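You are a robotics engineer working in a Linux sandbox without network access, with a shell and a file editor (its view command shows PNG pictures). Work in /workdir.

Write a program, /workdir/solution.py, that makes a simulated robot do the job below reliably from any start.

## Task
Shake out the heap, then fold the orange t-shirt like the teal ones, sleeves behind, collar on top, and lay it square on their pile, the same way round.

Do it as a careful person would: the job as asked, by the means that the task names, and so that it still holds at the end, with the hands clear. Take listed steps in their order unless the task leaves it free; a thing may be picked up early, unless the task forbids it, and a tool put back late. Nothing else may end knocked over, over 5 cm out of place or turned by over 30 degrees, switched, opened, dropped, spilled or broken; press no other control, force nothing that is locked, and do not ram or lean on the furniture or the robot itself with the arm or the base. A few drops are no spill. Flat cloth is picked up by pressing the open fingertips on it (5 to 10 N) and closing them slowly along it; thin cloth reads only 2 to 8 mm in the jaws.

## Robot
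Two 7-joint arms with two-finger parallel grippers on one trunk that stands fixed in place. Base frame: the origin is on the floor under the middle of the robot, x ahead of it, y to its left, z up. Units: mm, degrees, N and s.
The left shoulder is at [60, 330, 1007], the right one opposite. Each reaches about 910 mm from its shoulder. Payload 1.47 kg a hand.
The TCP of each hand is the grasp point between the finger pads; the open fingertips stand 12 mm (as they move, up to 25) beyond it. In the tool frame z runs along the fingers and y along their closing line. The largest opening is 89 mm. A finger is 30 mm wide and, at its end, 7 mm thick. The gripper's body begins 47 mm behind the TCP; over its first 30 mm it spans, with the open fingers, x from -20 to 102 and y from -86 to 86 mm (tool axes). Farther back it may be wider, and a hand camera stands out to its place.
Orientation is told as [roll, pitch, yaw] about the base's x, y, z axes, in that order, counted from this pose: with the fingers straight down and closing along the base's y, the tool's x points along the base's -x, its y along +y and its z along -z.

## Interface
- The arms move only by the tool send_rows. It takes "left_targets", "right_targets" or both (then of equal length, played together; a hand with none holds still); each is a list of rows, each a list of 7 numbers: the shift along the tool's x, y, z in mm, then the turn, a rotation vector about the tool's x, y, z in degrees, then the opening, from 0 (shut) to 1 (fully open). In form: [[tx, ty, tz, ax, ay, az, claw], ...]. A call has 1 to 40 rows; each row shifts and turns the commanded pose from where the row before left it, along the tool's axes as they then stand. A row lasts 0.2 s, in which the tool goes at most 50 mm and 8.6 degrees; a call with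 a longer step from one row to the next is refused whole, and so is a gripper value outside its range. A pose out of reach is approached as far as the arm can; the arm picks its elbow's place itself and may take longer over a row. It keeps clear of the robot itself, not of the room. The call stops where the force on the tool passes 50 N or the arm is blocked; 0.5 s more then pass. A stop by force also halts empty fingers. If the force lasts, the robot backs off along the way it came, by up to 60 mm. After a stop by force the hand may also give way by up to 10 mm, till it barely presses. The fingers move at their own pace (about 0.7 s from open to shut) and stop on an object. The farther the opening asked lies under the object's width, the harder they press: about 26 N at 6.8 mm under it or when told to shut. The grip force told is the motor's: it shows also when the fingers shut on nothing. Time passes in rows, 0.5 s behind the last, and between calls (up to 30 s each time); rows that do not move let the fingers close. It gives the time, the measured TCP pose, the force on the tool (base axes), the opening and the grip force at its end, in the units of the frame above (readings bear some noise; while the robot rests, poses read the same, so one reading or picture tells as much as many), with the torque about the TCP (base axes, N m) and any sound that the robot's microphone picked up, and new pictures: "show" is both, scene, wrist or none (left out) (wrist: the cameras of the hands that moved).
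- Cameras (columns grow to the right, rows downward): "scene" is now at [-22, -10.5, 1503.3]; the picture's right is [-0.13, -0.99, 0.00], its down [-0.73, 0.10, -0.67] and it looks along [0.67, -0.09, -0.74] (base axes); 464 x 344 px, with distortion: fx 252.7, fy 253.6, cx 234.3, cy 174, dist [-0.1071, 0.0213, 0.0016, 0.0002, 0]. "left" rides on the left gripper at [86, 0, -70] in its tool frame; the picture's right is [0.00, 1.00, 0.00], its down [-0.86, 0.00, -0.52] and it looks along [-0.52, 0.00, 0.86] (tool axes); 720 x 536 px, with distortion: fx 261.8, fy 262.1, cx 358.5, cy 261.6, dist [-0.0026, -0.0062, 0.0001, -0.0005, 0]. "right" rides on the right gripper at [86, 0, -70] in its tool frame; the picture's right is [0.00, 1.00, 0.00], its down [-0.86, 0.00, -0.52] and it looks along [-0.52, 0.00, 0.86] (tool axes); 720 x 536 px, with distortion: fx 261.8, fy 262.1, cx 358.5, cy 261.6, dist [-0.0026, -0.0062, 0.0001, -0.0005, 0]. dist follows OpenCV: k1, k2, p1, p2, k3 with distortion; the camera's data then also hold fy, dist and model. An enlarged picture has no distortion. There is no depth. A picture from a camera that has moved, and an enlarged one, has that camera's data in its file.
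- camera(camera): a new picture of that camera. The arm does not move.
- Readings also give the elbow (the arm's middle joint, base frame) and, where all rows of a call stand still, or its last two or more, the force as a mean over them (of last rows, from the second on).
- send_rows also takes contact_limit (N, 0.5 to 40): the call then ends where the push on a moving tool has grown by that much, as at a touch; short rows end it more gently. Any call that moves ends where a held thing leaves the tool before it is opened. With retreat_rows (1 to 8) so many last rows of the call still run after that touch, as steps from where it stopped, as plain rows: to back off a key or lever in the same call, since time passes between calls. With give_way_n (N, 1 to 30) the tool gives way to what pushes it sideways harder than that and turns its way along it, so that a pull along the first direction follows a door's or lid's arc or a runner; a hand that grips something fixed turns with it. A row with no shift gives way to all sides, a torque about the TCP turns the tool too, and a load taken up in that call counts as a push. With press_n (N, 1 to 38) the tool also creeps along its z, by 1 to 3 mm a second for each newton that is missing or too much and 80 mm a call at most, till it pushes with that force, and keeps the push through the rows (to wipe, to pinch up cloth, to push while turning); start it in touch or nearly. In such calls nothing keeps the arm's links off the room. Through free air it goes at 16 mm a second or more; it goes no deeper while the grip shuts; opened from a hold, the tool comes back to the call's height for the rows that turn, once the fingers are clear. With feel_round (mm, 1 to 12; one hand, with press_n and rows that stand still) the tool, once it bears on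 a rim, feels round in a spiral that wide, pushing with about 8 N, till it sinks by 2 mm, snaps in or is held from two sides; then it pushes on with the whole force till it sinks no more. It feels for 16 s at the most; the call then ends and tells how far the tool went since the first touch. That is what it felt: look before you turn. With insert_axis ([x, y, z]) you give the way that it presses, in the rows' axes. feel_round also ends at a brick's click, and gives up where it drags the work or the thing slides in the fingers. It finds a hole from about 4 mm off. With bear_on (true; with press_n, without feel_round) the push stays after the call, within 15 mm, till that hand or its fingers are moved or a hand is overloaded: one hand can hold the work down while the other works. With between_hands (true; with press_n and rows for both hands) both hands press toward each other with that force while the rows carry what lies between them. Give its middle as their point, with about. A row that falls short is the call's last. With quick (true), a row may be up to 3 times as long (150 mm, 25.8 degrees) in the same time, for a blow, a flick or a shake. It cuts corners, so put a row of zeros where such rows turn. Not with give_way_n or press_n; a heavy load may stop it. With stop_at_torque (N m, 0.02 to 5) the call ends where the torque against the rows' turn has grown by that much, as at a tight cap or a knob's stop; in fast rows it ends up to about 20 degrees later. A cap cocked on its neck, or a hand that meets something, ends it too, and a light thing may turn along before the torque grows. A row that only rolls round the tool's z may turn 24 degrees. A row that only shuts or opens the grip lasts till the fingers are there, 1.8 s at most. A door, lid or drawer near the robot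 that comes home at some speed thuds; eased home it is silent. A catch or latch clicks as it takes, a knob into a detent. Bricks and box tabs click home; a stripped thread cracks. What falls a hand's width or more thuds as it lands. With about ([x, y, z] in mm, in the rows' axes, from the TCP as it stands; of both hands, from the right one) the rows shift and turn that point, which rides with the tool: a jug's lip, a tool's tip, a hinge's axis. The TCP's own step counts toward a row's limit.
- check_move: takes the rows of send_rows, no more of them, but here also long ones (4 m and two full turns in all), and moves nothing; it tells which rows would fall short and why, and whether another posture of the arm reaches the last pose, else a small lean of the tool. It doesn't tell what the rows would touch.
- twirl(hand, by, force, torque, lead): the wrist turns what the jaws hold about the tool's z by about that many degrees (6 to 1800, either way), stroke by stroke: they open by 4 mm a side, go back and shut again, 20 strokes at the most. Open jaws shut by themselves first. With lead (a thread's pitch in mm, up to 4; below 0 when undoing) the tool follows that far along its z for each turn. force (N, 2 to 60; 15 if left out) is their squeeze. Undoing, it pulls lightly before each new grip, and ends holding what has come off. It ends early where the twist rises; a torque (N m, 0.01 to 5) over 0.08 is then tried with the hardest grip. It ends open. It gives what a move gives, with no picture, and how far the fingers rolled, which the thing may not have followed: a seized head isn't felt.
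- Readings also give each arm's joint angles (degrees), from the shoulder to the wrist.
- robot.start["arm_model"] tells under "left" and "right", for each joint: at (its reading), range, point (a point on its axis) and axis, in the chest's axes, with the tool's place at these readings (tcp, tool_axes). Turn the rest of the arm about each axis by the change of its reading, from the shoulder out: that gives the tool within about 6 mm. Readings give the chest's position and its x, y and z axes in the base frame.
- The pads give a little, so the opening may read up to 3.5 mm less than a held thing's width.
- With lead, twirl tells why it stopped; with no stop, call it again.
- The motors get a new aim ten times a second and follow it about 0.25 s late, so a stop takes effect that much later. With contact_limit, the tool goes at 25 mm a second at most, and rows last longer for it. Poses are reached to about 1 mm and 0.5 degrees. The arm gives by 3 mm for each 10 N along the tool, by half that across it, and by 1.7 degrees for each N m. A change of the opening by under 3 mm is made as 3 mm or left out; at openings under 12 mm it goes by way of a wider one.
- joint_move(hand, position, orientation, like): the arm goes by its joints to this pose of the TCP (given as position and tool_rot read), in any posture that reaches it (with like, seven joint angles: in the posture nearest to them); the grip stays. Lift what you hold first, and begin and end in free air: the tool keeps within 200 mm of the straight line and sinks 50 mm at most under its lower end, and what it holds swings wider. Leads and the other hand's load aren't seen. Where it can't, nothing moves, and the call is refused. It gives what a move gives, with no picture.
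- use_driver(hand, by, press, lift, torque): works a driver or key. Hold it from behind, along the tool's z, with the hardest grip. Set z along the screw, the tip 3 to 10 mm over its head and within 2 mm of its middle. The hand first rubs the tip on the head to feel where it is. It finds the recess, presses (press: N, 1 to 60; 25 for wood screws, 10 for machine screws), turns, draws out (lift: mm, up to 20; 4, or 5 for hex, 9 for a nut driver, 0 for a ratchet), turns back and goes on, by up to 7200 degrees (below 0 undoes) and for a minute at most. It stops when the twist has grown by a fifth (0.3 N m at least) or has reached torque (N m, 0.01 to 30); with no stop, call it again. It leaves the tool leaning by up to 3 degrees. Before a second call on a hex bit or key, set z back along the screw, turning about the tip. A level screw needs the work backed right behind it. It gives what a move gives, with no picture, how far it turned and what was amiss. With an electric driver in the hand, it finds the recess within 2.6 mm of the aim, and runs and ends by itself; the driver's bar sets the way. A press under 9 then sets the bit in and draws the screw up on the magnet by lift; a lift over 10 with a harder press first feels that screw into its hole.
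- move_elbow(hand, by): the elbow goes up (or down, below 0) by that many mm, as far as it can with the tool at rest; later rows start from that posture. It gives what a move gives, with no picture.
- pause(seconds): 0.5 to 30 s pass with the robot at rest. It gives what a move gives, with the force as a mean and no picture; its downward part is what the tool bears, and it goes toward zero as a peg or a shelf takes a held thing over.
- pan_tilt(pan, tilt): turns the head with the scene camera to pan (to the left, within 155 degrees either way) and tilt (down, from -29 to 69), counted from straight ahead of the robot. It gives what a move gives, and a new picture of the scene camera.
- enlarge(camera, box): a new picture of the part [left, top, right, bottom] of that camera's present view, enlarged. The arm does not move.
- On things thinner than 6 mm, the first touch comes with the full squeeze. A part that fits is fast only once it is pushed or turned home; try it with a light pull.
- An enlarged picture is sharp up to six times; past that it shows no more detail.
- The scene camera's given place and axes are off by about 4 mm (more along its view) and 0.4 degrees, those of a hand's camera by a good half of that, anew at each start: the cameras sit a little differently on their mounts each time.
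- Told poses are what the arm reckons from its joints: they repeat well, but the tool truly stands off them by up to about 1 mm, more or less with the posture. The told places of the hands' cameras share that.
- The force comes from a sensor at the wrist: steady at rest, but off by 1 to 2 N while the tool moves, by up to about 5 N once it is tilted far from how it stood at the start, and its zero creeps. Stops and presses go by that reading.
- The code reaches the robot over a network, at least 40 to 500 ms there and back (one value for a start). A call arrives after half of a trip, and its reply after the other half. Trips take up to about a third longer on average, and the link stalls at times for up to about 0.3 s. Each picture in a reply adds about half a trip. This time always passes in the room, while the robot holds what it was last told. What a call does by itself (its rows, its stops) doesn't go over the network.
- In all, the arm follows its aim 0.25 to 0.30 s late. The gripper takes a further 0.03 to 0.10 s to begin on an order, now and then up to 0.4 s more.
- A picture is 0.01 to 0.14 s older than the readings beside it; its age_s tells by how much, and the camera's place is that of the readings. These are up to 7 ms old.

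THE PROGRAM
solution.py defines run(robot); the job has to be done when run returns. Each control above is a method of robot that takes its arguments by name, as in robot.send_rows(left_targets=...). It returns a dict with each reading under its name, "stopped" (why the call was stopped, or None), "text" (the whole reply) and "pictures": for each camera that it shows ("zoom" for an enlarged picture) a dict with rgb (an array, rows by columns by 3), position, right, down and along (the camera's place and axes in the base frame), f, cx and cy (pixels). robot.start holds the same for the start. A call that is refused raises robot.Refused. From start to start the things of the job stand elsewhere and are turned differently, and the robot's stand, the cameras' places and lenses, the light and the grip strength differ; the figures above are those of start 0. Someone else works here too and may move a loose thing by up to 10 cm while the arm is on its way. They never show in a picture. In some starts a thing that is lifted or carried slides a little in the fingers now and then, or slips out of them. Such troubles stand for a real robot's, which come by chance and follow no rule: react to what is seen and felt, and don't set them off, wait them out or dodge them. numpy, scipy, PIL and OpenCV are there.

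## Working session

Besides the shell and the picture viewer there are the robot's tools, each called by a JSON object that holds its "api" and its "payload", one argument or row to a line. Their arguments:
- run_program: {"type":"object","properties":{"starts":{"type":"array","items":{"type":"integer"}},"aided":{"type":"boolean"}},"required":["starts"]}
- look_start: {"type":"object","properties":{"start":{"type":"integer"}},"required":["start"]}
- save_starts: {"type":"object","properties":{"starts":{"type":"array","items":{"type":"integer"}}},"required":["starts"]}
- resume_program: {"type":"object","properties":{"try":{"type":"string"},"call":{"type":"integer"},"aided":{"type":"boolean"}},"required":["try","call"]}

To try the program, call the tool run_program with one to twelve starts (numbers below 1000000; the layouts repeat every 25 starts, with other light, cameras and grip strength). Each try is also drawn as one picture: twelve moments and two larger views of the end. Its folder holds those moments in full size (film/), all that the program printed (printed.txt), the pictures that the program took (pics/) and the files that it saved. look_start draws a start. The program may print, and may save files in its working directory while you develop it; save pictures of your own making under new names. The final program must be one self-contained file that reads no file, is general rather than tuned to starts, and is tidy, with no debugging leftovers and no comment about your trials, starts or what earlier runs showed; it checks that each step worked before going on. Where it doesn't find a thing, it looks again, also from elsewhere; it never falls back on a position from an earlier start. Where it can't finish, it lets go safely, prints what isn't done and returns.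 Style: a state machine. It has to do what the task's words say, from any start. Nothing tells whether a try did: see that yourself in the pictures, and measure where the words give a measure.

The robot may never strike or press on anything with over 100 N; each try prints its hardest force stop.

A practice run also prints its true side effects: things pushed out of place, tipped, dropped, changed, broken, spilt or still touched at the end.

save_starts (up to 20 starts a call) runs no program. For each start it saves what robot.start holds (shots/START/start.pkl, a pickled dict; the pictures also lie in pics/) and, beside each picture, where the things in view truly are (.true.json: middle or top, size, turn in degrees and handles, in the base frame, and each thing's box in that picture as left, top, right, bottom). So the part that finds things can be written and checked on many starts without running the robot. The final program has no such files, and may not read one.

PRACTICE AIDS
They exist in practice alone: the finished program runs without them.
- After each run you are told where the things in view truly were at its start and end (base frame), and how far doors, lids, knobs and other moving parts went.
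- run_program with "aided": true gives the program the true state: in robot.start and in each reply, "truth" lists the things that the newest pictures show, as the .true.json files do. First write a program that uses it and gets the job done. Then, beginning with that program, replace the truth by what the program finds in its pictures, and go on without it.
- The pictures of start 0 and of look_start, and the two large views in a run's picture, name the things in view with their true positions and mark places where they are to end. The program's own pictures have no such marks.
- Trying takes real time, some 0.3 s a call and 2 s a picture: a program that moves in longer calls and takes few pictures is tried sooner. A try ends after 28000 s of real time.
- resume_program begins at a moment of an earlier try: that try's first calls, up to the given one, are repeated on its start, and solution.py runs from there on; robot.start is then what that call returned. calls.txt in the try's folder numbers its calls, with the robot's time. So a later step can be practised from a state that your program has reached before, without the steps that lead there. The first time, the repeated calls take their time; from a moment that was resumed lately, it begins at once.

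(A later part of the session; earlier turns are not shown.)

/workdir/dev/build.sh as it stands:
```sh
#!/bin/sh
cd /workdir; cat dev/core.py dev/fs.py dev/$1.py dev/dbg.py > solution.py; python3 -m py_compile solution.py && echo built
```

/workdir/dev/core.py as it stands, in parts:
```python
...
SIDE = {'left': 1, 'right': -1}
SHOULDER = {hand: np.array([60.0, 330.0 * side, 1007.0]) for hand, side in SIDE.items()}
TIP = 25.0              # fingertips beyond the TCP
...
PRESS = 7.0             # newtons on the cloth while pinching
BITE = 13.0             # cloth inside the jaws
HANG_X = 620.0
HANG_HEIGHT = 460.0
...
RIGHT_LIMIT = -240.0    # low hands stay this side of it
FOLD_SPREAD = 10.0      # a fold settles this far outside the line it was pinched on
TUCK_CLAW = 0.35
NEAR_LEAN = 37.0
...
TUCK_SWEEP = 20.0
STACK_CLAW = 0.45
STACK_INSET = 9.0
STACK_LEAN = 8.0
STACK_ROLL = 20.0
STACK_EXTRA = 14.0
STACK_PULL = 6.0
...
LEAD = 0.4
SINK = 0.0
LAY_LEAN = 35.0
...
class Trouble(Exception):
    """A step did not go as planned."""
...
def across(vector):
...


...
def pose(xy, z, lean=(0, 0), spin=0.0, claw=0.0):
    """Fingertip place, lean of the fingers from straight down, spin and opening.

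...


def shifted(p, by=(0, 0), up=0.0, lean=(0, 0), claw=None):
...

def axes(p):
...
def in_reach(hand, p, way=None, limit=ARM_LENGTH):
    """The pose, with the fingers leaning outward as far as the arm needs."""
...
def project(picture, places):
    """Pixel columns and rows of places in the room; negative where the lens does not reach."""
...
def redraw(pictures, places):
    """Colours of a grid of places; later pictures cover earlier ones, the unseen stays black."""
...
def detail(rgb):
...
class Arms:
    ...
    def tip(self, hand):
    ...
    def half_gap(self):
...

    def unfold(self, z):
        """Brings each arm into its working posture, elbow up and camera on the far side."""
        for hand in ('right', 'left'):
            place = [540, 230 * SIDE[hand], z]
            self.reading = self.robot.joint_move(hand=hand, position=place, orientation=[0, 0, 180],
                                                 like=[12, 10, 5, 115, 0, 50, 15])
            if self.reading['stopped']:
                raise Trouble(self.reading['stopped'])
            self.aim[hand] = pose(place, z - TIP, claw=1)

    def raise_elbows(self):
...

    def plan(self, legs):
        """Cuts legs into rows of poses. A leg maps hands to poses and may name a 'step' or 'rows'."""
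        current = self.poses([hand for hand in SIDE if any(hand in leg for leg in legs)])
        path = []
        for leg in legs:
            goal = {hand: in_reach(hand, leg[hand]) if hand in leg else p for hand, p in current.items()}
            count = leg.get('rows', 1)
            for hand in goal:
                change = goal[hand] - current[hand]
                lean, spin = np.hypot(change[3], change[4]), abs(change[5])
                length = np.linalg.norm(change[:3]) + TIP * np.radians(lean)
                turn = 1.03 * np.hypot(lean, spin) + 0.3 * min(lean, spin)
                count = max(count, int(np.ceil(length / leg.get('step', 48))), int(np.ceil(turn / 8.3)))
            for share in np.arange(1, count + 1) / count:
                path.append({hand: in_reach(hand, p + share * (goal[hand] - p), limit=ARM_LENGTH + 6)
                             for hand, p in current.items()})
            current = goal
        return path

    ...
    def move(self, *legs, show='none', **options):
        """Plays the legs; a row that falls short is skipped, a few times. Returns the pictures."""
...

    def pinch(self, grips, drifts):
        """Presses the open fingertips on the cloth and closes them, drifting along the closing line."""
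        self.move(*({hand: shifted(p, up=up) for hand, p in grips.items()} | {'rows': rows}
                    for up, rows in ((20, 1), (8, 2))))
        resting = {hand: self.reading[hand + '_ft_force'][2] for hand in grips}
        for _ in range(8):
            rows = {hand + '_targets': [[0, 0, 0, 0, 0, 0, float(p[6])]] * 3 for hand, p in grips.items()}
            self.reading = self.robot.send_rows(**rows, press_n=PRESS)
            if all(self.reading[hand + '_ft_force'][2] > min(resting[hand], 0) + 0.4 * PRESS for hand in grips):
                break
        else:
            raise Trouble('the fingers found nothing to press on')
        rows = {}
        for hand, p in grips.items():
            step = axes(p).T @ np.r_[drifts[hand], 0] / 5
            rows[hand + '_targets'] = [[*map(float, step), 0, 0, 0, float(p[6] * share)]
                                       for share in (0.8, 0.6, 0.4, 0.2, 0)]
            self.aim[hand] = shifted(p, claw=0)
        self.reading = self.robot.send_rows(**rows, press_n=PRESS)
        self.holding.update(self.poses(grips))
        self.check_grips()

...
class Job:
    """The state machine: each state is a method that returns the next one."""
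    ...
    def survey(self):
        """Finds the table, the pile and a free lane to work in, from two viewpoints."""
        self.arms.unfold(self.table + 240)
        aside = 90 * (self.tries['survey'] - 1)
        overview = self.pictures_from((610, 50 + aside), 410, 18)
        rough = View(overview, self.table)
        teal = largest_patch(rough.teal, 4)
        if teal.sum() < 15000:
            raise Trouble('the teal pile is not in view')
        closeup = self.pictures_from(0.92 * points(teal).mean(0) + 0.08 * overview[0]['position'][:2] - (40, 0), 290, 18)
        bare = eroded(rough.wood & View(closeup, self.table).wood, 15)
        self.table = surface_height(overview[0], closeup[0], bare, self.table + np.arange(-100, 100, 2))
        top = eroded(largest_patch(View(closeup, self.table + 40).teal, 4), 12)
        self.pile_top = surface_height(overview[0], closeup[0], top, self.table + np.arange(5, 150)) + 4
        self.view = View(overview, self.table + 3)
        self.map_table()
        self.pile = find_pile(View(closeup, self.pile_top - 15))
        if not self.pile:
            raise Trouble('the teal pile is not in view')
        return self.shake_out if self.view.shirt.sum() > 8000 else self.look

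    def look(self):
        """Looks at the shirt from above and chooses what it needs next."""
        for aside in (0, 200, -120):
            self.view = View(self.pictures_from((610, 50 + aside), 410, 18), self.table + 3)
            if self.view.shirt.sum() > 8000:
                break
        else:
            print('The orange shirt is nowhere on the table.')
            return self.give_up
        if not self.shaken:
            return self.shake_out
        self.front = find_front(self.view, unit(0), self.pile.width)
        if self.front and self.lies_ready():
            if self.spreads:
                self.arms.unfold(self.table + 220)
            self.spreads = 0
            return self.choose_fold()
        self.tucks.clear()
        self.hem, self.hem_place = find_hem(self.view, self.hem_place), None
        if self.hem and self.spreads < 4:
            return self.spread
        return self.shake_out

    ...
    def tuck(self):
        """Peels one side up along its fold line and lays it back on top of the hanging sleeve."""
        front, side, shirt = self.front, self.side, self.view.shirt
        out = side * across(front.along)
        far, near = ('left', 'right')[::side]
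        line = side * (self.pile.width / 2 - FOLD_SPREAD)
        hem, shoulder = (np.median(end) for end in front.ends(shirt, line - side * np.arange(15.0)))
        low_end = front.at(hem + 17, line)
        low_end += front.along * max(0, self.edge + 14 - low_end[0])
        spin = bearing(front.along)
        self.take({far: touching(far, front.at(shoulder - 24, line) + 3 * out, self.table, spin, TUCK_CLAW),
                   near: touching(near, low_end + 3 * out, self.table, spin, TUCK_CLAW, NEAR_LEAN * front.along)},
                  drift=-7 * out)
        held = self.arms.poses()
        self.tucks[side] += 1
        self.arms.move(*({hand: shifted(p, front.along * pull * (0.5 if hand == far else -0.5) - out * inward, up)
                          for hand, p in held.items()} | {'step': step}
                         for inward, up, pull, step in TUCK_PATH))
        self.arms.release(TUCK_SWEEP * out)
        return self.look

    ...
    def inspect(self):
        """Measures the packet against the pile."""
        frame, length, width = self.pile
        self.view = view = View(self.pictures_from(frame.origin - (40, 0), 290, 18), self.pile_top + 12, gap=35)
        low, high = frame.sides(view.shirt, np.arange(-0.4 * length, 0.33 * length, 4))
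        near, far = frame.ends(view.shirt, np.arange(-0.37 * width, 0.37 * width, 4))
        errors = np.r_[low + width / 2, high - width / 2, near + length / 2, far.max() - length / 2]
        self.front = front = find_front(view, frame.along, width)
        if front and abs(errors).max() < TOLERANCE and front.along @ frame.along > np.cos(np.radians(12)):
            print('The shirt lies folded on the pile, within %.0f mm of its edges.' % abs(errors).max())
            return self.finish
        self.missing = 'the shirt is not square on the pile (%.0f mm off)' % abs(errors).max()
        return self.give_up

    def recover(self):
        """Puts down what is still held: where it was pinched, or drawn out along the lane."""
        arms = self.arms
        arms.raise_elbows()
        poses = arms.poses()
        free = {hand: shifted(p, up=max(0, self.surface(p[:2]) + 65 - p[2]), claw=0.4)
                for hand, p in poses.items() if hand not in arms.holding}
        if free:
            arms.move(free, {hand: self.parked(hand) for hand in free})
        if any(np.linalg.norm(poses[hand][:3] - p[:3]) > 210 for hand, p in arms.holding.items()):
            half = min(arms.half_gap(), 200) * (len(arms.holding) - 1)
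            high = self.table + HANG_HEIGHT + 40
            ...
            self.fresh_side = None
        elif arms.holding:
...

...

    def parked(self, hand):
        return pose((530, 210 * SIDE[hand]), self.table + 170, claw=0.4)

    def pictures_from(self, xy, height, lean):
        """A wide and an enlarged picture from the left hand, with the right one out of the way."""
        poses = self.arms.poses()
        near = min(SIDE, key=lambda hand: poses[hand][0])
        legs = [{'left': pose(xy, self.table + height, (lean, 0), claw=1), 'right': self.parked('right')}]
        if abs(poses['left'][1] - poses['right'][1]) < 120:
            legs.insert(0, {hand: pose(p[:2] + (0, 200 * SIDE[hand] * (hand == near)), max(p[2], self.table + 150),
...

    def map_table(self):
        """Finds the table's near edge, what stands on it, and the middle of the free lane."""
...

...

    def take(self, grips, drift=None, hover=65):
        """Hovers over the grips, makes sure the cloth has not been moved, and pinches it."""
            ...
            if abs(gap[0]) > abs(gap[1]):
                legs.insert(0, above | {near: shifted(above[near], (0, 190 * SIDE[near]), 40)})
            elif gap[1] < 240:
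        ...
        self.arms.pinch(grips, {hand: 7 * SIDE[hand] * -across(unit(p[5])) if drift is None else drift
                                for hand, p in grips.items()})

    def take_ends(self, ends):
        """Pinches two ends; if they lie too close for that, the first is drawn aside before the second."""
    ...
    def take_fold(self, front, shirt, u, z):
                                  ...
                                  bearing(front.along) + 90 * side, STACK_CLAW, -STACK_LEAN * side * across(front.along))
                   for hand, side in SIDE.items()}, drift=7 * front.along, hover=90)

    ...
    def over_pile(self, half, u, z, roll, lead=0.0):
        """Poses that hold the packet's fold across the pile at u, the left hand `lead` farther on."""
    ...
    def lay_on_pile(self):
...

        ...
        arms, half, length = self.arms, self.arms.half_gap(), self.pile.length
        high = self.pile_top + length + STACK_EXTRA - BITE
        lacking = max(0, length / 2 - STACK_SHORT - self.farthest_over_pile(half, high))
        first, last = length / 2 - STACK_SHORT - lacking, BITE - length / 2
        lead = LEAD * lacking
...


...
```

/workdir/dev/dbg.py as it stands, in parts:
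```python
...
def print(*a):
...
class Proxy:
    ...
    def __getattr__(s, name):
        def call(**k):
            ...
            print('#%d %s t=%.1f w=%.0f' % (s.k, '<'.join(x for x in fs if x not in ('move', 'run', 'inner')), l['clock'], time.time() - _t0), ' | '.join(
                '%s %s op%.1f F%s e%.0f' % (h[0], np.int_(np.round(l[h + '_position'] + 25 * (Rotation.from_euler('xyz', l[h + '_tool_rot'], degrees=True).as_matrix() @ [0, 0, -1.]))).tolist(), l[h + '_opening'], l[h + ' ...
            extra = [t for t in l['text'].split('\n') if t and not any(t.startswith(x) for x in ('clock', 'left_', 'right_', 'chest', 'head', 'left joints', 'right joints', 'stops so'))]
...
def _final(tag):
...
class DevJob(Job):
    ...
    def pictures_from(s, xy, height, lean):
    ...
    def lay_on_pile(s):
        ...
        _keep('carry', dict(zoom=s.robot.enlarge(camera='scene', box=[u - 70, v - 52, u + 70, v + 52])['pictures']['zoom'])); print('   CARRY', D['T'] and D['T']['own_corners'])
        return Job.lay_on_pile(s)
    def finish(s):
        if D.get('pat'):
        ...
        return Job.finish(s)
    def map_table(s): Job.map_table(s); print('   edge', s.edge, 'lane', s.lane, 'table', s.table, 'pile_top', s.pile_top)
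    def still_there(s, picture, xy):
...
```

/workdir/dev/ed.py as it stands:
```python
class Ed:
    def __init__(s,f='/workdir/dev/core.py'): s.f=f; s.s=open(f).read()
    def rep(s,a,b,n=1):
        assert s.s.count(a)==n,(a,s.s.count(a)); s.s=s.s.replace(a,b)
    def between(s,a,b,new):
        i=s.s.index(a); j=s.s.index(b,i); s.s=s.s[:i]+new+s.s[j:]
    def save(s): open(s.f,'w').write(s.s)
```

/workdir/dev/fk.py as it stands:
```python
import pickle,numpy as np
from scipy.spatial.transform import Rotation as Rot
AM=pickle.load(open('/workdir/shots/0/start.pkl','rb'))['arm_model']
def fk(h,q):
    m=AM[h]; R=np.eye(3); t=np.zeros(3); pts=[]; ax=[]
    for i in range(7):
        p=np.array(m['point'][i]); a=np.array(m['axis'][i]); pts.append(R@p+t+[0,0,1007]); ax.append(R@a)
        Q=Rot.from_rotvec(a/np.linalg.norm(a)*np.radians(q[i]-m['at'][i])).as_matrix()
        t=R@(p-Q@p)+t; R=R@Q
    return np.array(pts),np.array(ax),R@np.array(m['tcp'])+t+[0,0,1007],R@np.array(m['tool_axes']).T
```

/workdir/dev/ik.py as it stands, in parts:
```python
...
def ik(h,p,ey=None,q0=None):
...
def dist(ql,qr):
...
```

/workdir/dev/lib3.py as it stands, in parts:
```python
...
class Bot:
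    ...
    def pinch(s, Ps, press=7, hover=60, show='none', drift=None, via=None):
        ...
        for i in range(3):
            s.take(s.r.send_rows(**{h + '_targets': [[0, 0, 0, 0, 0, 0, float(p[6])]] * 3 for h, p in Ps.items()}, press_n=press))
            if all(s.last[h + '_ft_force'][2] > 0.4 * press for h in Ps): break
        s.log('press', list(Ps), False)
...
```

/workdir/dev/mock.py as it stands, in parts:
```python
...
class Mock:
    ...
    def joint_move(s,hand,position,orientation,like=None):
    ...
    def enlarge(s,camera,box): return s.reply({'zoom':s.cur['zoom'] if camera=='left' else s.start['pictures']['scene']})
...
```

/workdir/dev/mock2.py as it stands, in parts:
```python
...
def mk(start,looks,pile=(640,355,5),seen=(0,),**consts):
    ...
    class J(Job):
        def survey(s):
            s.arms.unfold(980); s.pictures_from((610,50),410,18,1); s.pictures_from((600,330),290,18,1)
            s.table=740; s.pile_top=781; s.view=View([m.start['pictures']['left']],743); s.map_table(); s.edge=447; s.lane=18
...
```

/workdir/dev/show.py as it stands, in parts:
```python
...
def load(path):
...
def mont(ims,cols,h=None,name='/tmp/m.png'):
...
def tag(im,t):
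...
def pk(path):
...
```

```bash
cd /workdir; sed -n 60,75p runs/015_start27/calls.txt | cut -c1-250; cat dev/ik.py; python3 - <<'E'
import pickle
d=pickle.load(open('/workdir/shots/27/start.pkl','rb'))
for j in d['arm_model']['right']['joints'] if 'joints' in d['arm_model']['right'] else d['arm_model']['right'].items(): print(j)
E
grep -h 'take<tuck\|release<tuck' runs/015_start*/log.txt | grep -v pinch | sed 's/F\[[^]]*\]//g; s/op[0-9.]*//g; s/t=.* w=[0-9]*//' | awk '{print $2, $4,$5,$7, "|", $10,$11,$13}' | paste - - | head -40
```

```text
60 155.9 s send_rows
61 159.9 s send_rows
62 162.4 s send_rows
63 166.1 s send_rows
64 166.6 s enlarge
65 171.5 s send_rows
66 174.8 s send_rows
67 176.2 s send_rows
68 177.6 s send_rows
69 179.4 s send_rows
70 185.1 s send_rows
71 187.5 s send_rows
72 189.9 s send_rows
73 191.4 s move_elbow
74 194.4 s send_rows
75 195.6 s move_elbow
import sys; sys.path.insert(0,'/workdir/dev')
exec(open('/workdir/dev/core.py').read())
from fk import fk
from scipy.optimize import least_squares
def ik(h,p,ey=None,q0=None):
    R=axes(p); tcp=p[:3]-25*R[:,2]
    def res(q):
        pts,ax,t,T=fk(h,q); r=[*(t-tcp),*(Rotation.from_matrix(T@R.T).as_rotvec()*200)]
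        r.append((pts[3][1]-ey)*.2 if ey is not None else (pts[3][2]-1400)*.01); return r
    s=least_squares(res,q0 if q0 is not None else [15,45,5,85,0,45,15+p[5]*-1]); return s.x,np.linalg.norm(s.fun[:6])
def segs(h,q):
    pts,ax,t,T=fk(h,q); j7=t-247*T[:,2]
    return [(pts[3],pts[4]),(pts[4],j7),(j7,t-60*T[:,2]),(pts[1],pts[3])]
def dist(ql,qr):
    s=np.linspace(0,1,25)[:,None]; A=[a+s*(b-a) for a,b in segs('left',ql)]; B=[a+s*(b-a) for a,b in segs('right',qr)]
    D=np.array([[cdist(a,b).min() for b in B] for a in A]); return round(D.min()),np.unravel_index(D.argmin(),D.shape)
if __name__=='__main__':
    np.set_printoptions(precision=0,suppress=True,legacy='1.25')
    def case(name,l,le,r,re):
        l=in_reach('left',l); r=in_reach('right',r); ql,a=ik('left',l,le); qr,b=ik('right',r,re); print(name,dist(ql,qr),ql,qr,round(a),round(b),fk('left',ql)[0][3],fk('right',qr)[0][3])
    case('1 blocked',pose((481,-28),841,(20,0)),271,pose((848,-38),839,(35,0)),-183)
    case('10 ok',pose((475,-62),834,(20,0)),214,pose((851,-65),839,(35,0)),-230)
    case('10 blocked',pose((850,91),838,(31,0)),209,pose((472,78),838,(20,0)),-257)
    case('10 ok low',pose((850,90),756,(31,0)),206,pose((474,91),753,(20,0)),-226)
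    for nl in (0,20,30,40):
      for y in (-75,-50):
        for z,dy in ((750,0),(810,0),(875,117)):
            case(f'R lean{nl} y{y} z{z}',pose((475,y+dy),z,(nl,0)),None,pose((860,y+dy),z,(35,0)),None)
('at', [35.46, -18.61, -12.3, 118.67, -3.99, 79.59, -155.51])
('range', [[-175.0, 175.0], [-116.0, 118.0], [-175.0, 175.0], [-3.0, 181.0], [-175.0, 175.0], [-95.0, 178.0], [-175.0, 175.0]])
('point', [[60.0, -330.0, 0.0], [60.0, -330.0, 0.0], [-16.2, -384.2, 277.7], [29.9, -365.2, 294.0], [351.4, -224.5, 308.1], [351.4, -224.5, 308.1], [420.5, -193.1, 211.0]])
('axis', [[0.0, 0.0, 1.0], [-0.5801, 0.8146, 0.0], [-0.26, -0.1851, 0.9477], [-0.4023, 0.913, 0.068], [0.8949, 0.4079, -0.1811], [-0.4148, 0.9099, -0.0005], [-0.0002, -0.0007, -1.0]])
('slides', [False, False, False, False, False, False, False])
('tcp', [420.5, -193.2, 61.2])
('tool_axes', [[-1.0, -0.0003, 0.0002], [-0.0003, 1.0, -0.0007], [-0.0002, -0.0007, -1.0]])
take<tuck [473, -73, e250 | [847, -80, e-227	release<tuck [480, -94, e250 | [859, -102, e-237
take<tuck [850, 75, e246 | [473, 77, e-243	release<tuck [864, 96, e256 | [480, 102, e-240
take<tuck [490, -66, e248 | [858, -71, e-221	release<tuck [495, -116, e233 | [873, -118, e-269
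take<tuck [862, 61, e238 | [488, 57, e-157	release<tuck [875, 107, e261 | [489, 105, e-159
take<tuck [491, -87, e242 | [877, -68, e-269	release<tuck [498, -131, e224 | [893, -111, e-300
take<tuck [466, -68, e257 | [840, -77, e-226	release<tuck [472, -99, e250 | [850, -108, e-239
take<tuck [845, 68, e246 | [470, 86, e-231	release<tuck [858, 98, e260 | [477, 117, e-226
take<tuck [472, -74, e249 | [845, -76, e-233	release<tuck [478, -119, e234 | [854, -121, e-253
take<tuck [846, 55, e241 | [470, 59, e-267	release<tuck [859, 99, e261 | [476, 103, e-253
take<tuck [473, -88, e243 | [856, -74, e-238	release<tuck [481, -133, e225 | [868, -119, e-258
take<tuck [467, -73, e255 | [840, -81, e-236	release<tuck [473, -102, e249 | [850, -111, e-250
take<tuck [842, 59, e244 | [468, 78, e-250	release<tuck [857, 89, e258 | [475, 109, e-244
take<tuck [468, -64, e260 | [841, -70, e-231	release<tuck [474, -85, e258 | [854, -92, e-242
take<tuck [847, 82, e249 | [468, 92, e-242	release<tuck [860, 102, e261 | [476, 114, e-238
take<tuck [475, -57, e260 | [844, -59, e-227	release<tuck [479, -91, e251 | [856, -90, e-242
take<tuck [848, 78, e252 | [472, 92, e-239	release<tuck [862, 108, e264 | [479, 121, e-230
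take<tuck [479, -57, e258 | [865, -62, e-214	release<tuck [485, -94, e247 | [880, -94, e-253
take<tuck [870, 84, e249 | [489, 93, e-253	release<tuck [886, 113, e296 | [494, 123, e-244
take<tuck [484, -60, e144 | [881, -60, e-231	release<tuck [489, -87, e103 | [905, -80, e-320
release<tuck [489, -88, e103 | [905, -81, e-321	release<tuck [489, -93, e101 | [905, -83, e-323
release<tuck [490, -93, e125 | [906, -84, e-323	release<tuck [490, -93, e142 | [907, -84, e-323
take<tuck [496, -78, e238 | [870, -95, e-228	release<tuck [498, -101, e235 | [882, -116, e-247
take<tuck [863, 65, e237 | [490, 81, e-242	release<tuck [877, 86, e286 | [496, 101, e-242
take<tuck [502, -90, e265 | [885, -75, e-230	release<tuck [506, -110, e257 | [899, -103, e-310
take<tuck [486, -67, e249 | [852, -76, e-233	release<tuck [487, -114, e236 | [864, -121, e-254
take<tuck [853, 65, e239 | [476, 60, e-274	release<tuck [865, 109, e262 | [480, 104, e-259
take<tuck [471, -64, e256 | [845, -61, e-229	release<tuck [475, -96, e249 | [858, -93, e-244
take<tuck [843, 85, e249 | [467, 83, e-255	release<tuck [854, 117, e263 | [475, 116, e-244
take<tuck [474, -70, e244 | [852, -56, e-219	release<tuck [480, -102, e236 | [867, -87, e-279
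take<tuck [849, 94, e248 | [474, 84, e-125	release<tuck [859, 124, e261 | [478, 118, e-124
```

View /workdir/runs/015_start27/film.png

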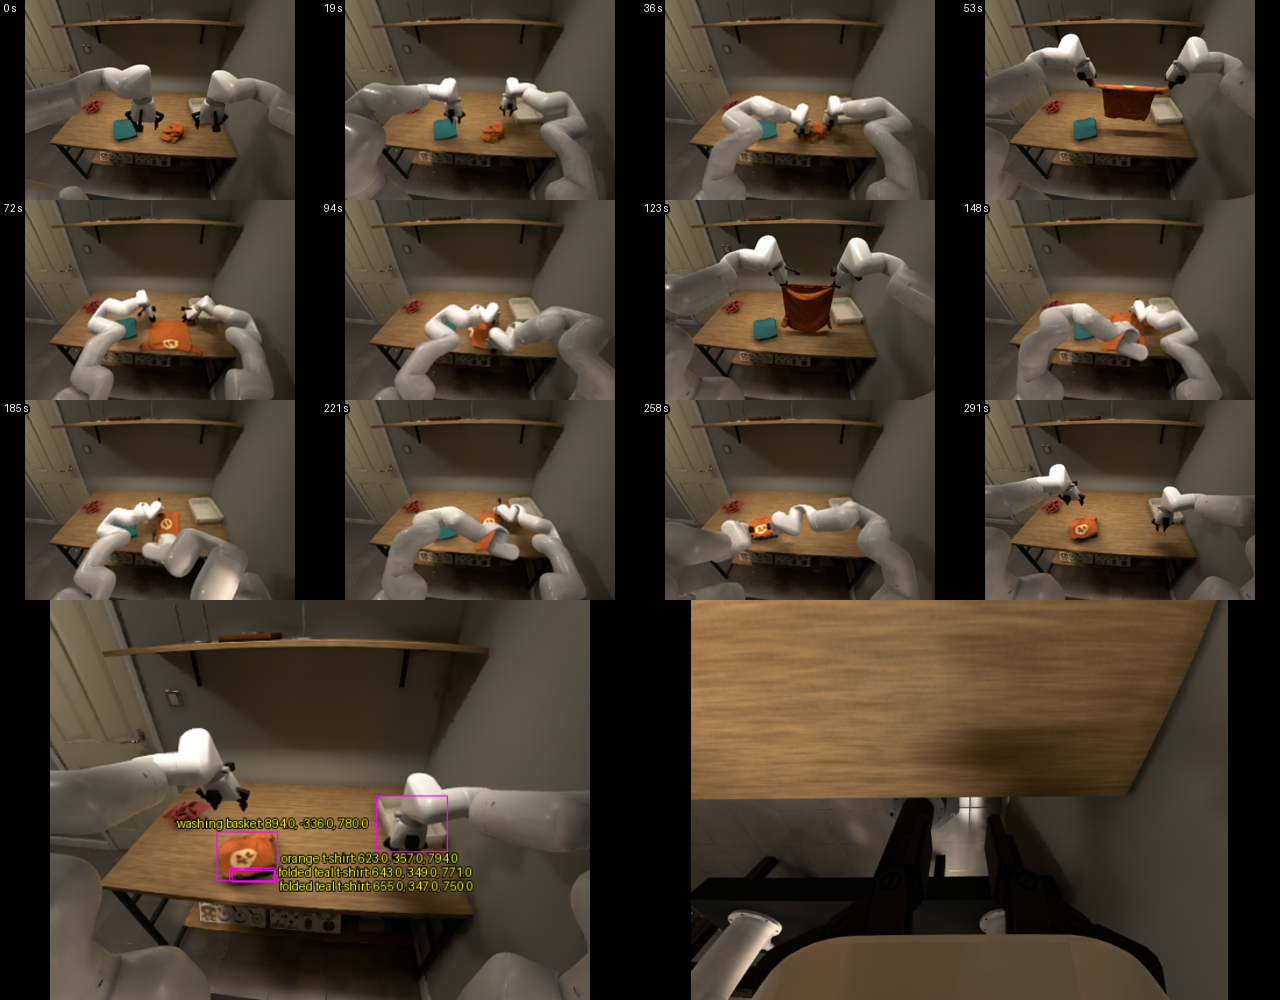

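```bash
cd /workdir/dev; cat fk.py; cat > /tmp/b.py <<'E'
import sys; sys.path.insert(0,'/workdir/dev')
from ik import *
np.set_printoptions(precision=0,suppress=True,legacy='1.25',linewidth=200)
def show(name,h,p,ey):
    p=in_reach(h,p); q,e=ik(h,p,ey); print(name,h,p[:5],'q',q,'err',round(e),'elbow',fk(h,q)[0][3]); return q
show('park','right',pose((530,-210),910),-315)
for lean in (15,20,25,30,37):
    for y,z,ey in ((-110,855,-330),(80,815,-242),(80,750,-242),(-42,880,-270)):
        show('near %d'%lean,'right',pose((475,y),z,(lean,0)),ey)
show('near odd','right',pose((488,57),815,(37,0)),-157)
show('near odd','right',pose((474,84),815,(37,0)),-125)
show('near odd hit','right',pose((494,-110),892,(37,0)),-386)
for x in (845,870,900):
    show('far','right',pose((x,-75),750,(0,0)),-230); show('far','right',pose((x,47),880,(0,0)),-170)
print()
for nl in (20,25,30,37):
  for y in (-85,-65):
    r=[]
    for z,dy in ((750,0),(815,0),(880,122),(840,-40)):
        l=in_reach('left',pose((475,y+dy),z,(nl,0))); rr=in_reach('right',pose((860,y+dy),z,(30,0))); ql,_=ik('left',l,245+dy*.3); qr,_=ik('right',rr,-230+dy*.5); r.append(dist(ql,qr))
    print(nl,y,[(a,tuple(map(int,b))) for a,b in r])
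E
python3 /tmp/b.py
```

```text
import pickle,numpy as np
from scipy.spatial.transform import Rotation as Rot
AM=pickle.load(open('/workdir/shots/0/start.pkl','rb'))['arm_model']
def fk(h,q):
    m=AM[h]; R=np.eye(3); t=np.zeros(3); pts=[]; ax=[]
    for i in range(7):
        p=np.array(m['point'][i]); a=np.array(m['axis'][i]); pts.append(R@p+t+[0,0,1007]); ax.append(R@a)
        Q=Rot.from_rotvec(a/np.linalg.norm(a)*np.radians(q[i]-m['at'][i])).as_matrix()
        t=R@(p-Q@p)+t; R=R@Q
    return np.array(pts),np.array(ax),R@np.array(m['tcp'])+t+[0,0,1007],R@np.array(m['tool_axes']).T
park right [ 530. -210.  910.    0.    0.] q [  4.   5.  10. 117.  -1.  59.  15.] err 0 elbow [ 135. -315. 1295.]
near 15 right [ 475. -110.  855.   15.    0.] q [108.  -5. -78. 138. -24.  32.  49.] err 0 elbow [ 114. -330. 1300.]
near 15 right [475.  80. 815.  15.   0.] q [ 22.  27.  28. 110. -36.  41.  73.] err 0 elbow [ 210. -242. 1248.]
near 15 right [475.  80. 750.  15.   0.] q [ 17.  37.  34. 109. -52.  39.  84.] err 0 elbow [ 253. -242. 1215.]
near 15 right [475. -42. 880.  15.   0.] q [-82.  -6. 119. 129.  -7.  37.  43.] err 0 elbow [  98. -270. 1296.]
near 20 right [ 475. -110.  855.   20.    0.] q [ 88.  -5. -58. 141. -32.  27.  56.] err 0 elbow [ 105. -330. 1301.]
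near 20 right [475.  80. 815.  20.   0.] q [ 23.  25.  28. 113. -44.  39.  81.] err 0 elbow [ 204. -242. 1252.]
near 20 right [475.  80. 750.  20.   0.] q [ 17.  36.  35. 111. -61.  39.  93.] err 0 elbow [ 251. -242. 1218.]
near 20 right [475. -42. 880.  20.   0.] q [-61.  -6.  99. 133. -12.  31.  49.] err 0 elbow [  86. -270. 1297.]
near 25 right [ 475. -110.  855.   25.    0.] q [ 74.  -5. -44. 144. -43.  23.  67.] err 0 elbow [  98. -330. 1302.]
near 25 right [475.  80. 815.  25.   0.] q [ 24.  24.  28. 115. -53.  38.  90.] err 0 elbow [ 200. -242. 1254.]
near 25 right [475.  80. 750.  25.   0.] q [ 16.  36.  36. 113. -71.  40. 102.] err 0 elbow [ 250. -242. 1219.]
near 25 right [475. -42. 880.  25.   0.] q [-48.  -7.  86. 136. -20.  26.  56.] err 0 elbow [  76. -270. 1298.]
near 30 right [ 475. -110.  855.   30.    0.] q [ 66.  -5. -37. 146. -57.  20.  80.] err 0 elbow [  94. -330. 1303.]
near 30 right [475.  80. 815.  30.   0.] q [ 23.  24.  29. 117. -63.  38.  99.] err 0 elbow [ 199. -242. 1255.]
near 30 right [475.  80. 750.  30.   0.] q [ 16.  36.  38. 114. -80.  42. 111.] err 0 elbow [ 251. -242. 1218.]
near 30 right [475. -42. 880.  30.   0.] q [-41.  -8.  80. 139. -30.  22.  67.] err 0 elbow [  70. -270. 1298.]
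near 37 right [ 475. -110.  855.   37.    0.] q [ 64.  -6. -34. 147. -79.  20. 101.] err 0 elbow [  93. -330. 1303.]
near 37 right [475.  80. 815.  37.   0.] q [ 22.  25.  32. 118. -77.  41. 111.] err 0 elbow [ 200. -242. 1255.]
near 37 right [475.  80. 750.  37.   0.] q [ 15.  38.  41. 116. -92.  48. 121.] err 0 elbow [ 255. -242. 1214.]
near 37 right [475. -42. 880.  37.   0.] q [-38.  -9.  76. 141. -51.  19.  86.] err 0 elbow [  66. -270. 1298.]
near odd right [488.  57. 815.  37.   0.] q [ 96.  29. -50. 126. -33.  13.  85.] err 0 elbow [  83. -157. 1248.]
near odd right [474.  84. 815.  37.   0.] q [108.  38. -58. 125.  -4.  14.  65.] err 0 elbow [  40. -125. 1222.]
near odd hit right [ 494. -110.  892.   37.    0.] q [ 94. -16. -62. 143. -76.  32.  92.] err 0 elbow [ 111. -386. 1295.]
far right [845. -75. 750.  29.   6.] q [21. 69. -4. 52. -2. 29. 22.] err 0 elbow [ 335. -230. 1062.]
far right [845.  47. 880.  43.  12.] q [ 38.  65. -22.  52.  14.  22.  25.] err 0 elbow [ 297. -170. 1089.]
far right [870. -75. 750.  37.   7.] q [21. 73. -6. 51. -4. 19. 24.] err 0 elbow [ 338. -230. 1044.]
far right [870.  47. 880.  54.  14.] q [ 37.  70. -23.  51.  11.   7.  30.] err 0 elbow [ 305. -170. 1063.]
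far right [900. -75. 750.  58.  10.] q [ 24.  83. -23.  47. -23.  -8.  58.] err 0 elbow [ 340. -230.  992.]
far right [900.  47. 880.  68.  18.] q [ 36.  88. -42.  32.  26.  -1.  34.] err 2 elbow [ 318. -184.  979.]

20 -85 [(125, (1, 0)), (120, (2, 0)), (142, (2, 0)), (105, (2, 0))]
20 -65 [(141, (2, 0)), (134, (2, 0)), (158, (2, 0)), (120, (2, 0))]
25 -85 [(135, (1, 0)), (128, (2, 0)), (148, (2, 0)), (112, (2, 0))]
25 -65 [(150, (2, 0)), (142, (2, 0)), (162, (2, 0)), (127, (2, 0))]
30 -85 [(146, (1, 0)), (136, (2, 0)), (153, (2, 0)), (119, (1, 0))]
30 -65 [(160, (1, 0)), (151, (2, 0)), (168, (2, 0)), (136, (2, 0))]
37 -85 [(164, (1, 0)), (151, (1, 0)), (162, (2, 0)), (132, (1, 0))]
37 -65 [(177, (1, 0)), (166, (2, 0)), (175, (2, 0)), (149, (1, 0))]
```

```bash
cd /workdir/dev; cat > hmap.py <<'E'
from show import *
import core
def hmap(run,s,box=(480,810,200,510)):
    fa=sorted(glob.glob(f'/workdir/runs/{run}_start{s}/*_final.pkl'))[-1]; fb=sorted(glob.glob(f'/workdir/runs/{run}_start{s}/*_second.pkl'))[-1]
    a=pk(fa)[0]; b=pk(fb)[0]
    x,y=np.mgrid[box[1]:box[0]:-1,box[3]:box[2]:-1]; zs=np.arange(738,835,1.5); sc=[]
    ta,tb=[np.clip(core.detail(p['rgb']),-0.05,0.05) for p in (a,b)]
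    g=lambda m:cv2.GaussianBlur(m,(0,0),5)
    for z in zs:
        P=np.dstack([x,y,np.full(x.shape,z)]); A=cv2.remap(ta,*core.project(a,P),cv2.INTER_LINEAR); B=cv2.remap(tb,*core.project(b,P),cv2.INTER_LINEAR)
        sc.append(g(A*B)/np.sqrt(g(A*A)*g(B*B)+1e-10))
    sc=np.array(sc); Z=cv2.medianBlur(np.float32(zs[sc.argmax(0)]),5)
    rgb=core.redraw([a],np.dstack([x,y,Z]))
    col=cv2.applyColorMap(np.uint8(np.clip((Z-775)/50,0,1)*255),cv2.COLORMAP_TURBO)[...,::-1]
    return tag(rgb,s),np.ascontiguousarray(col)
if __name__=='__main__':
    ims=[]
    for s in sys.argv[2:]: ims+=hmap(sys.argv[1],s)
    mont(ims,6,310)
E
python3 hmap.py 015 30 25 33 32 37 27
```

```text
(no output)
```

View /tmp/m.png

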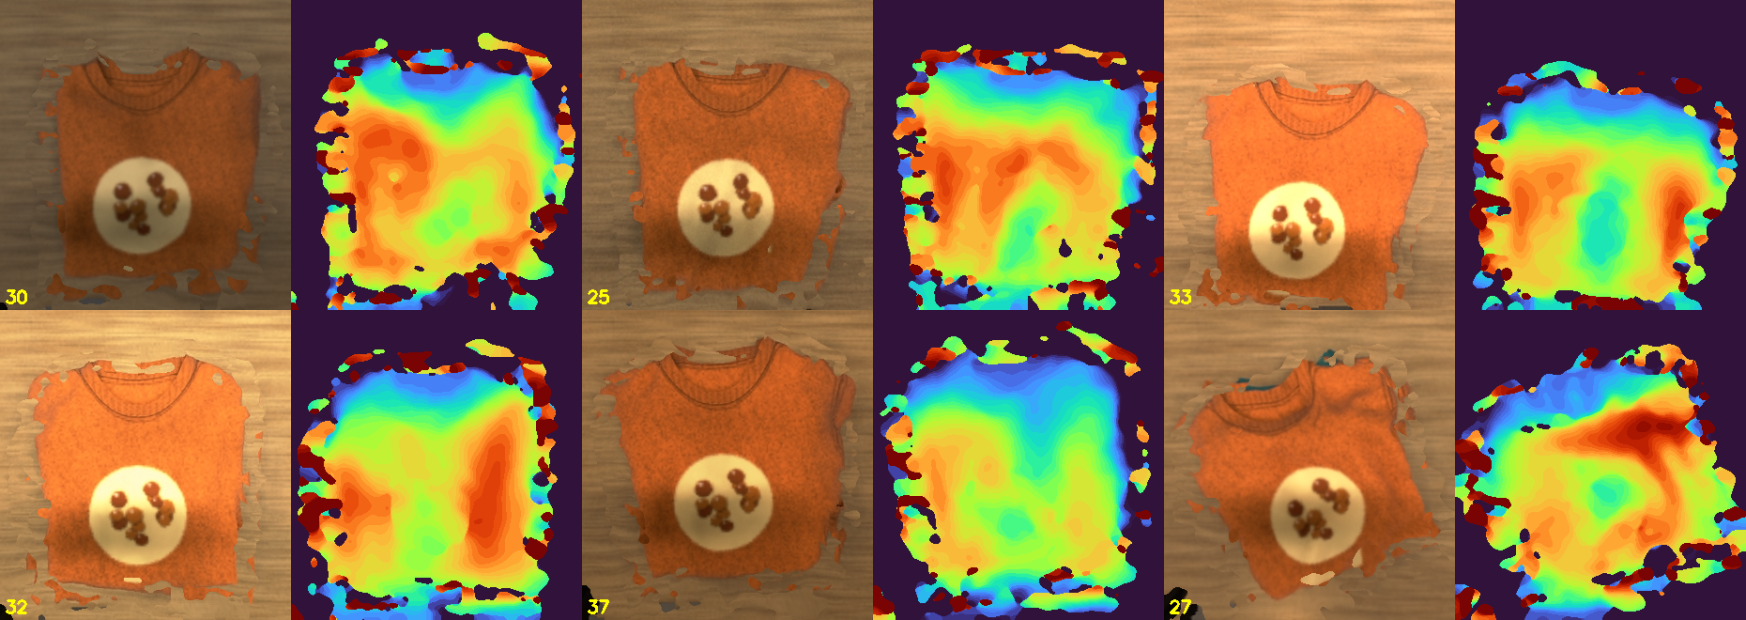

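```bash
cd /workdir/dev; cp core.py core_015.py; python3 - <<'E'
from ed import Ed
e=Ed()
e.between("    def unfold(self, z):","    def plan(self, legs):",'''    def park(self, z, hands=SIDE):
        """Takes the arms by their joints into the posture that every step starts from, elbows up and in."""
        places = {hand: np.array([600.0, 220 * SIDE[hand], z]) for hand in hands}
        waiting = sorted(hands, key=lambda hand: -np.linalg.norm(places[hand] - self.tip(OTHER[hand])))
        for hand in waiting:
            try:
                self.reading = self.robot.joint_move(hand=hand, position=list(places[hand] + (0, 0, TIP)),
                                                     orientation=[0, 0, 180], like=POSTURE)
            except self.robot.Refused:
                if waiting.count(hand) > 1:
                    raise
                waiting.append(hand)
                continue
            self.aim[hand] = pose(places[hand], z, claw=0.4)
            if self.reading['stopped']:
                raise Trouble(self.reading['stopped'])

''')
e.rep("SHOULDER = {","OTHER = {'left': 'right', 'right': 'left'}\nPOSTURE = [10, 18, 2, 100, 0, 60, 12]   # joint angles of a parked arm\nSHOULDER = {")
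e.rep("        self.arms.unfold(self.table + 240)\n","        self.arms.park(self.table + 215)\n")
e.rep('''        for aside in (0, 200, -120):
''','''        self.arms.park(self.table + PARK_HEIGHT)
        for aside in (0, 200, -120):
''')
e.rep('''            if self.spreads:
                self.arms.unfold(self.table + 220)
''','')
e.rep('''        frame, length, width = self.pile
        self.view = view''','''        frame, length, width = self.pile
        self.arms.park(self.table + PARK_HEIGHT, ['right'])
        self.view = view''')
e.rep("HANG_X = 620.0","PARK_HEIGHT = 180.0\nHANG_X = 620.0")
e.between("    def parked(self, hand):","    def map_table(self):",'''    def pictures_from(self, xy, height, lean):
        """A wide and an enlarged picture from the left hand."""
        wide = self.arms.move({'left': pose(xy, self.table + height, (lean, 0), claw=1)}, show='wrist')['left']
        return [wide, self.robot.enlarge(camera='left', box=[130, 0, 590, 342])['pictures']['zoom']]

''')
e.rep("        arms.raise_elbows()\n","")
e.rep('''            arms.move(free, {hand: self.parked(hand) for hand in free})
''','''            arms.move(free)
            arms.park(self.table + PARK_HEIGHT, free)
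''')
e.rep("legs.insert(0, above | {near: shifted(above[near], (0, 190 * SIDE[near]), 40)})",
      "legs.insert(0, above | {near: shifted(above[near], (100, 190 * SIDE[near]), 50, -above[near][3:5])})")
e.rep("line = side * (self.pile.width / 2 - FOLD_SPREAD)","line = side * (self.pile.width / 2 - FOLD_SPREAD - (0 if self.tucks[-side] else FOLD_ROLL))")
e.rep("FOLD_SPREAD = 10.0      # a fold settles this far outside the line it was pinched on\n","FOLD_SPREAD = 9.0       # a fold settles this far outside the line it was pinched on\nFOLD_ROLL = 6.0         # and the first one this much farther, when the second is drawn out\n")
e.rep("def pinch(self, grips, drifts):","def pinch(self, grips, drifts, press):")
e.rep("press_n=PRESS)","press_n=press)",2)
e.rep("0.4 * PRESS","0.4 * press")
e.rep('''        rows = {}
        for hand, p in grips.items():
            step = axes(p).T @ np.r_[drifts[hand], 0] / 5
            rows[hand + '_targets'] = [[*map(float, step), 0, 0, 0, float(p[6] * share)]
                                       for share in (0.8, 0.6, 0.4, 0.2, 0)]
''','''        rows = {}
        for hand, p in grips.items():
            claws = np.linspace(p[6], 0, round(p[6] / 0.075) + 1)[1:]
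            step = axes(p).T @ np.r_[drifts[hand], 0] / len(claws)
            rows[hand + '_targets'] = [[*map(float, step), 0, 0, 0, float(claw)] for claw in claws]
''')
e.rep("def take(self, grips, drift=None, hover=65):","def take(self, grips, drift=None, hover=65, press=PRESS):")
e.rep("                                for hand, p in grips.items()})\n\n    def take_ends","                                for hand, p in grips.items()}, press)\n\n    def take_ends")
e.rep("drift=7 * front.along, hover=90)","drift=7 * front.along, hover=90, press=STACK_PRESS)")
e.rep("STACK_CLAW = 0.45","STACK_CLAW = 0.6\nSTACK_PRESS = 7.0\nSTACK_BITE = 19.0")
e.rep("STACK_EXTRA = 14.0","STACK_EXTRA = 10.0")
e.rep("length + STACK_EXTRA - BITE","length + STACK_EXTRA - STACK_BITE")
e.rep("lacking, BITE - length / 2","lacking, STACK_BITE - length / 2")
e.rep("BITE = 13.0             # cloth inside the jaws\n","")
e.rep("SINK = 0.0","SINK = 9.0")
e.rep("STACK_INSET = 9.0","STACK_INSET = 11.0")
e.save()
e=Ed('/workdir/dev/dbg.py')
e.between("    def finish(s):","    def map_table(s)","")
e.rep("l[h + '_elbow'][1]) for h in SIDE))","l[h + '_elbow'][1]) + ' q%s' % np.int_(l[h + '_joint angles']).tolist() for h in SIDE))")
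e.rep("""        return Job.lay_on_pile(s)
""","""        print('   HANG neck', D['T']['neck'], 'tips', s.arms.tip('left'), s.arms.tip('right'))
        if D.get('swings'):
            half = s.arms.half_gap(); z = s.pile_top + 300; fr = s.pile.frame
            for amp, rows, wait in D['swings']:
                ready = s.over_pile(half, 40 - amp, z, STACK_ROLL); out = s.over_pile(half, 40, z, STACK_ROLL)
                s.arms.move(ready | {'step': 25}, ready | {'rows': 6}, show='scene'); a = np.array(D['T']['neck']); t0 = (s.arms.tip('left') + s.arms.tip('right')) / 2
                s.arms.move(out | {'rows': rows, 'step': 150}, *[out] * wait, quick=True, show='scene'); b = np.array(D['T']['neck']); t1 = (s.arms.tip('left') + s.arms.tip('right')) / 2
                print('SWING', amp, rows, wait, 'rest du %.0f dz %.0f' % ((a - t0)[:2] @ fr.along, (a - t0)[2]), 'moved %.0f' % ((t1 - t0)[:2] @ fr.along), 'then du %.0f dv %.0f dz %.0f' % ((b - t1)[:2] @ fr.along, (b - t1)[:2] @ across(fr.along), (b - t1)[2]), D['fresh'])
        return Job.lay_on_pile(s)
""")
e.save()
E
grep -n "joint" mock.py; python3 - <<'E'
import pickle
d=pickle.load(open('/workdir/shots/27/start.pkl','rb')); print([k for k in d])
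E
sed -i 's/s.arms.unfold(980)/s.arms.park(955)/' mock2.py
cat > v16.py <<'E'
LIMIT = 330; TRUST = True
SW = [(a, r, w) for a, r in ((60, 1), (60, 2), (100, 1), (100, 2), (150, 2), (150, 3)) for w in (0, 1, 2)]
def P(claw, press, roll, **k): return dict(STACK_CLAW=claw, STACK_BITE=13 + (claw - .45) * 40, STACK_PRESS=press, STACK_ROLL=roll, **k)
VARS = {39: dict(swings=SW), 47: dict(swings=SW[::-1]),
        25: P(.6, 7., 20.), 30: P(.6, 10., 20.), 32: P(.75, 7., 20.), 33: P(.75, 10., 20.), 35: P(.6, 10., 35.), 37: P(.75, 10., 35.), 40: P(.6, 10., 20., STACK_LEAN=2.), 45: P(.75, 7., 35., STACK_LEAN=2.),
        48: P(.45, 10., 35., STACK_LEAN=2.), 38: P(.6, 10., 20., STACK_INSET=17.)}
E
./build.sh v16; python3 mock2.py 2>&1 | tail -8
```

```text
34:    def joint_move(s,hand,position,orientation,like=None):
['stopped', 'text', 'clock', 'left_position', 'left_tool_rot', 'left_ft_force', 'left_moment', 'left_opening', 'left_grip_force', 'left_joint angles', 'left_elbow', 'right_position', 'right_tool_rot', 'right_ft_force', 'right_moment', 'right_opening', 'right_grip_force', 'right_joint angles', 'right_elbow', 'chest position', 'chest axes', 'head pan, tilt', 'pictures', 'arm_model']
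built
  t 297 calls 126
== tuck
  t 322 calls 136
== stack
== inspect
  t 356 calls 147
Not done: the shirt is not square on the pile (29 mm off).
end 357
```

```bash
cd /workdir; ls; ls runs | tail -20; cat dev/v16.py; wc -l dev/core.py solution.py
```

```text
__pycache__
dev
pics
runs
shots
solution.py
start0
013_start14
013_start15
013_start2
013_start20
013_start22
013_start5
013_start7
013_start8
015_start25
015_start27
015_start30
015_start32
015_start33
015_start35
015_start37
015_start38
015_start39
015_start40
015_start45
015_start47
LIMIT = 330; TRUST = True
SW = [(a, r, w) for a, r in ((60, 1), (60, 2), (100, 1), (100, 2), (150, 2), (150, 3)) for w in (0, 1, 2)]
def P(claw, press, roll, **k): return dict(STACK_CLAW=claw, STACK_BITE=13 + (claw - .45) * 40, STACK_PRESS=press, STACK_ROLL=roll, **k)
VARS = {39: dict(swings=SW), 47: dict(swings=SW[::-1]),
        25: P(.6, 7., 20.), 30: P(.6, 10., 20.), 32: P(.75, 7., 20.), 33: P(.75, 10., 20.), 35: P(.6, 10., 35.), 37: P(.75, 10., 35.), 40: P(.6, 10., 20., STACK_LEAN=2.), 45: P(.75, 7., 35., STACK_LEAN=2.),
        48: P(.45, 10., 35., STACK_LEAN=2.), 38: P(.6, 10., 20., STACK_INSET=17.)}
   982 dev/core.py
  1080 solution.py
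  2062 total
```

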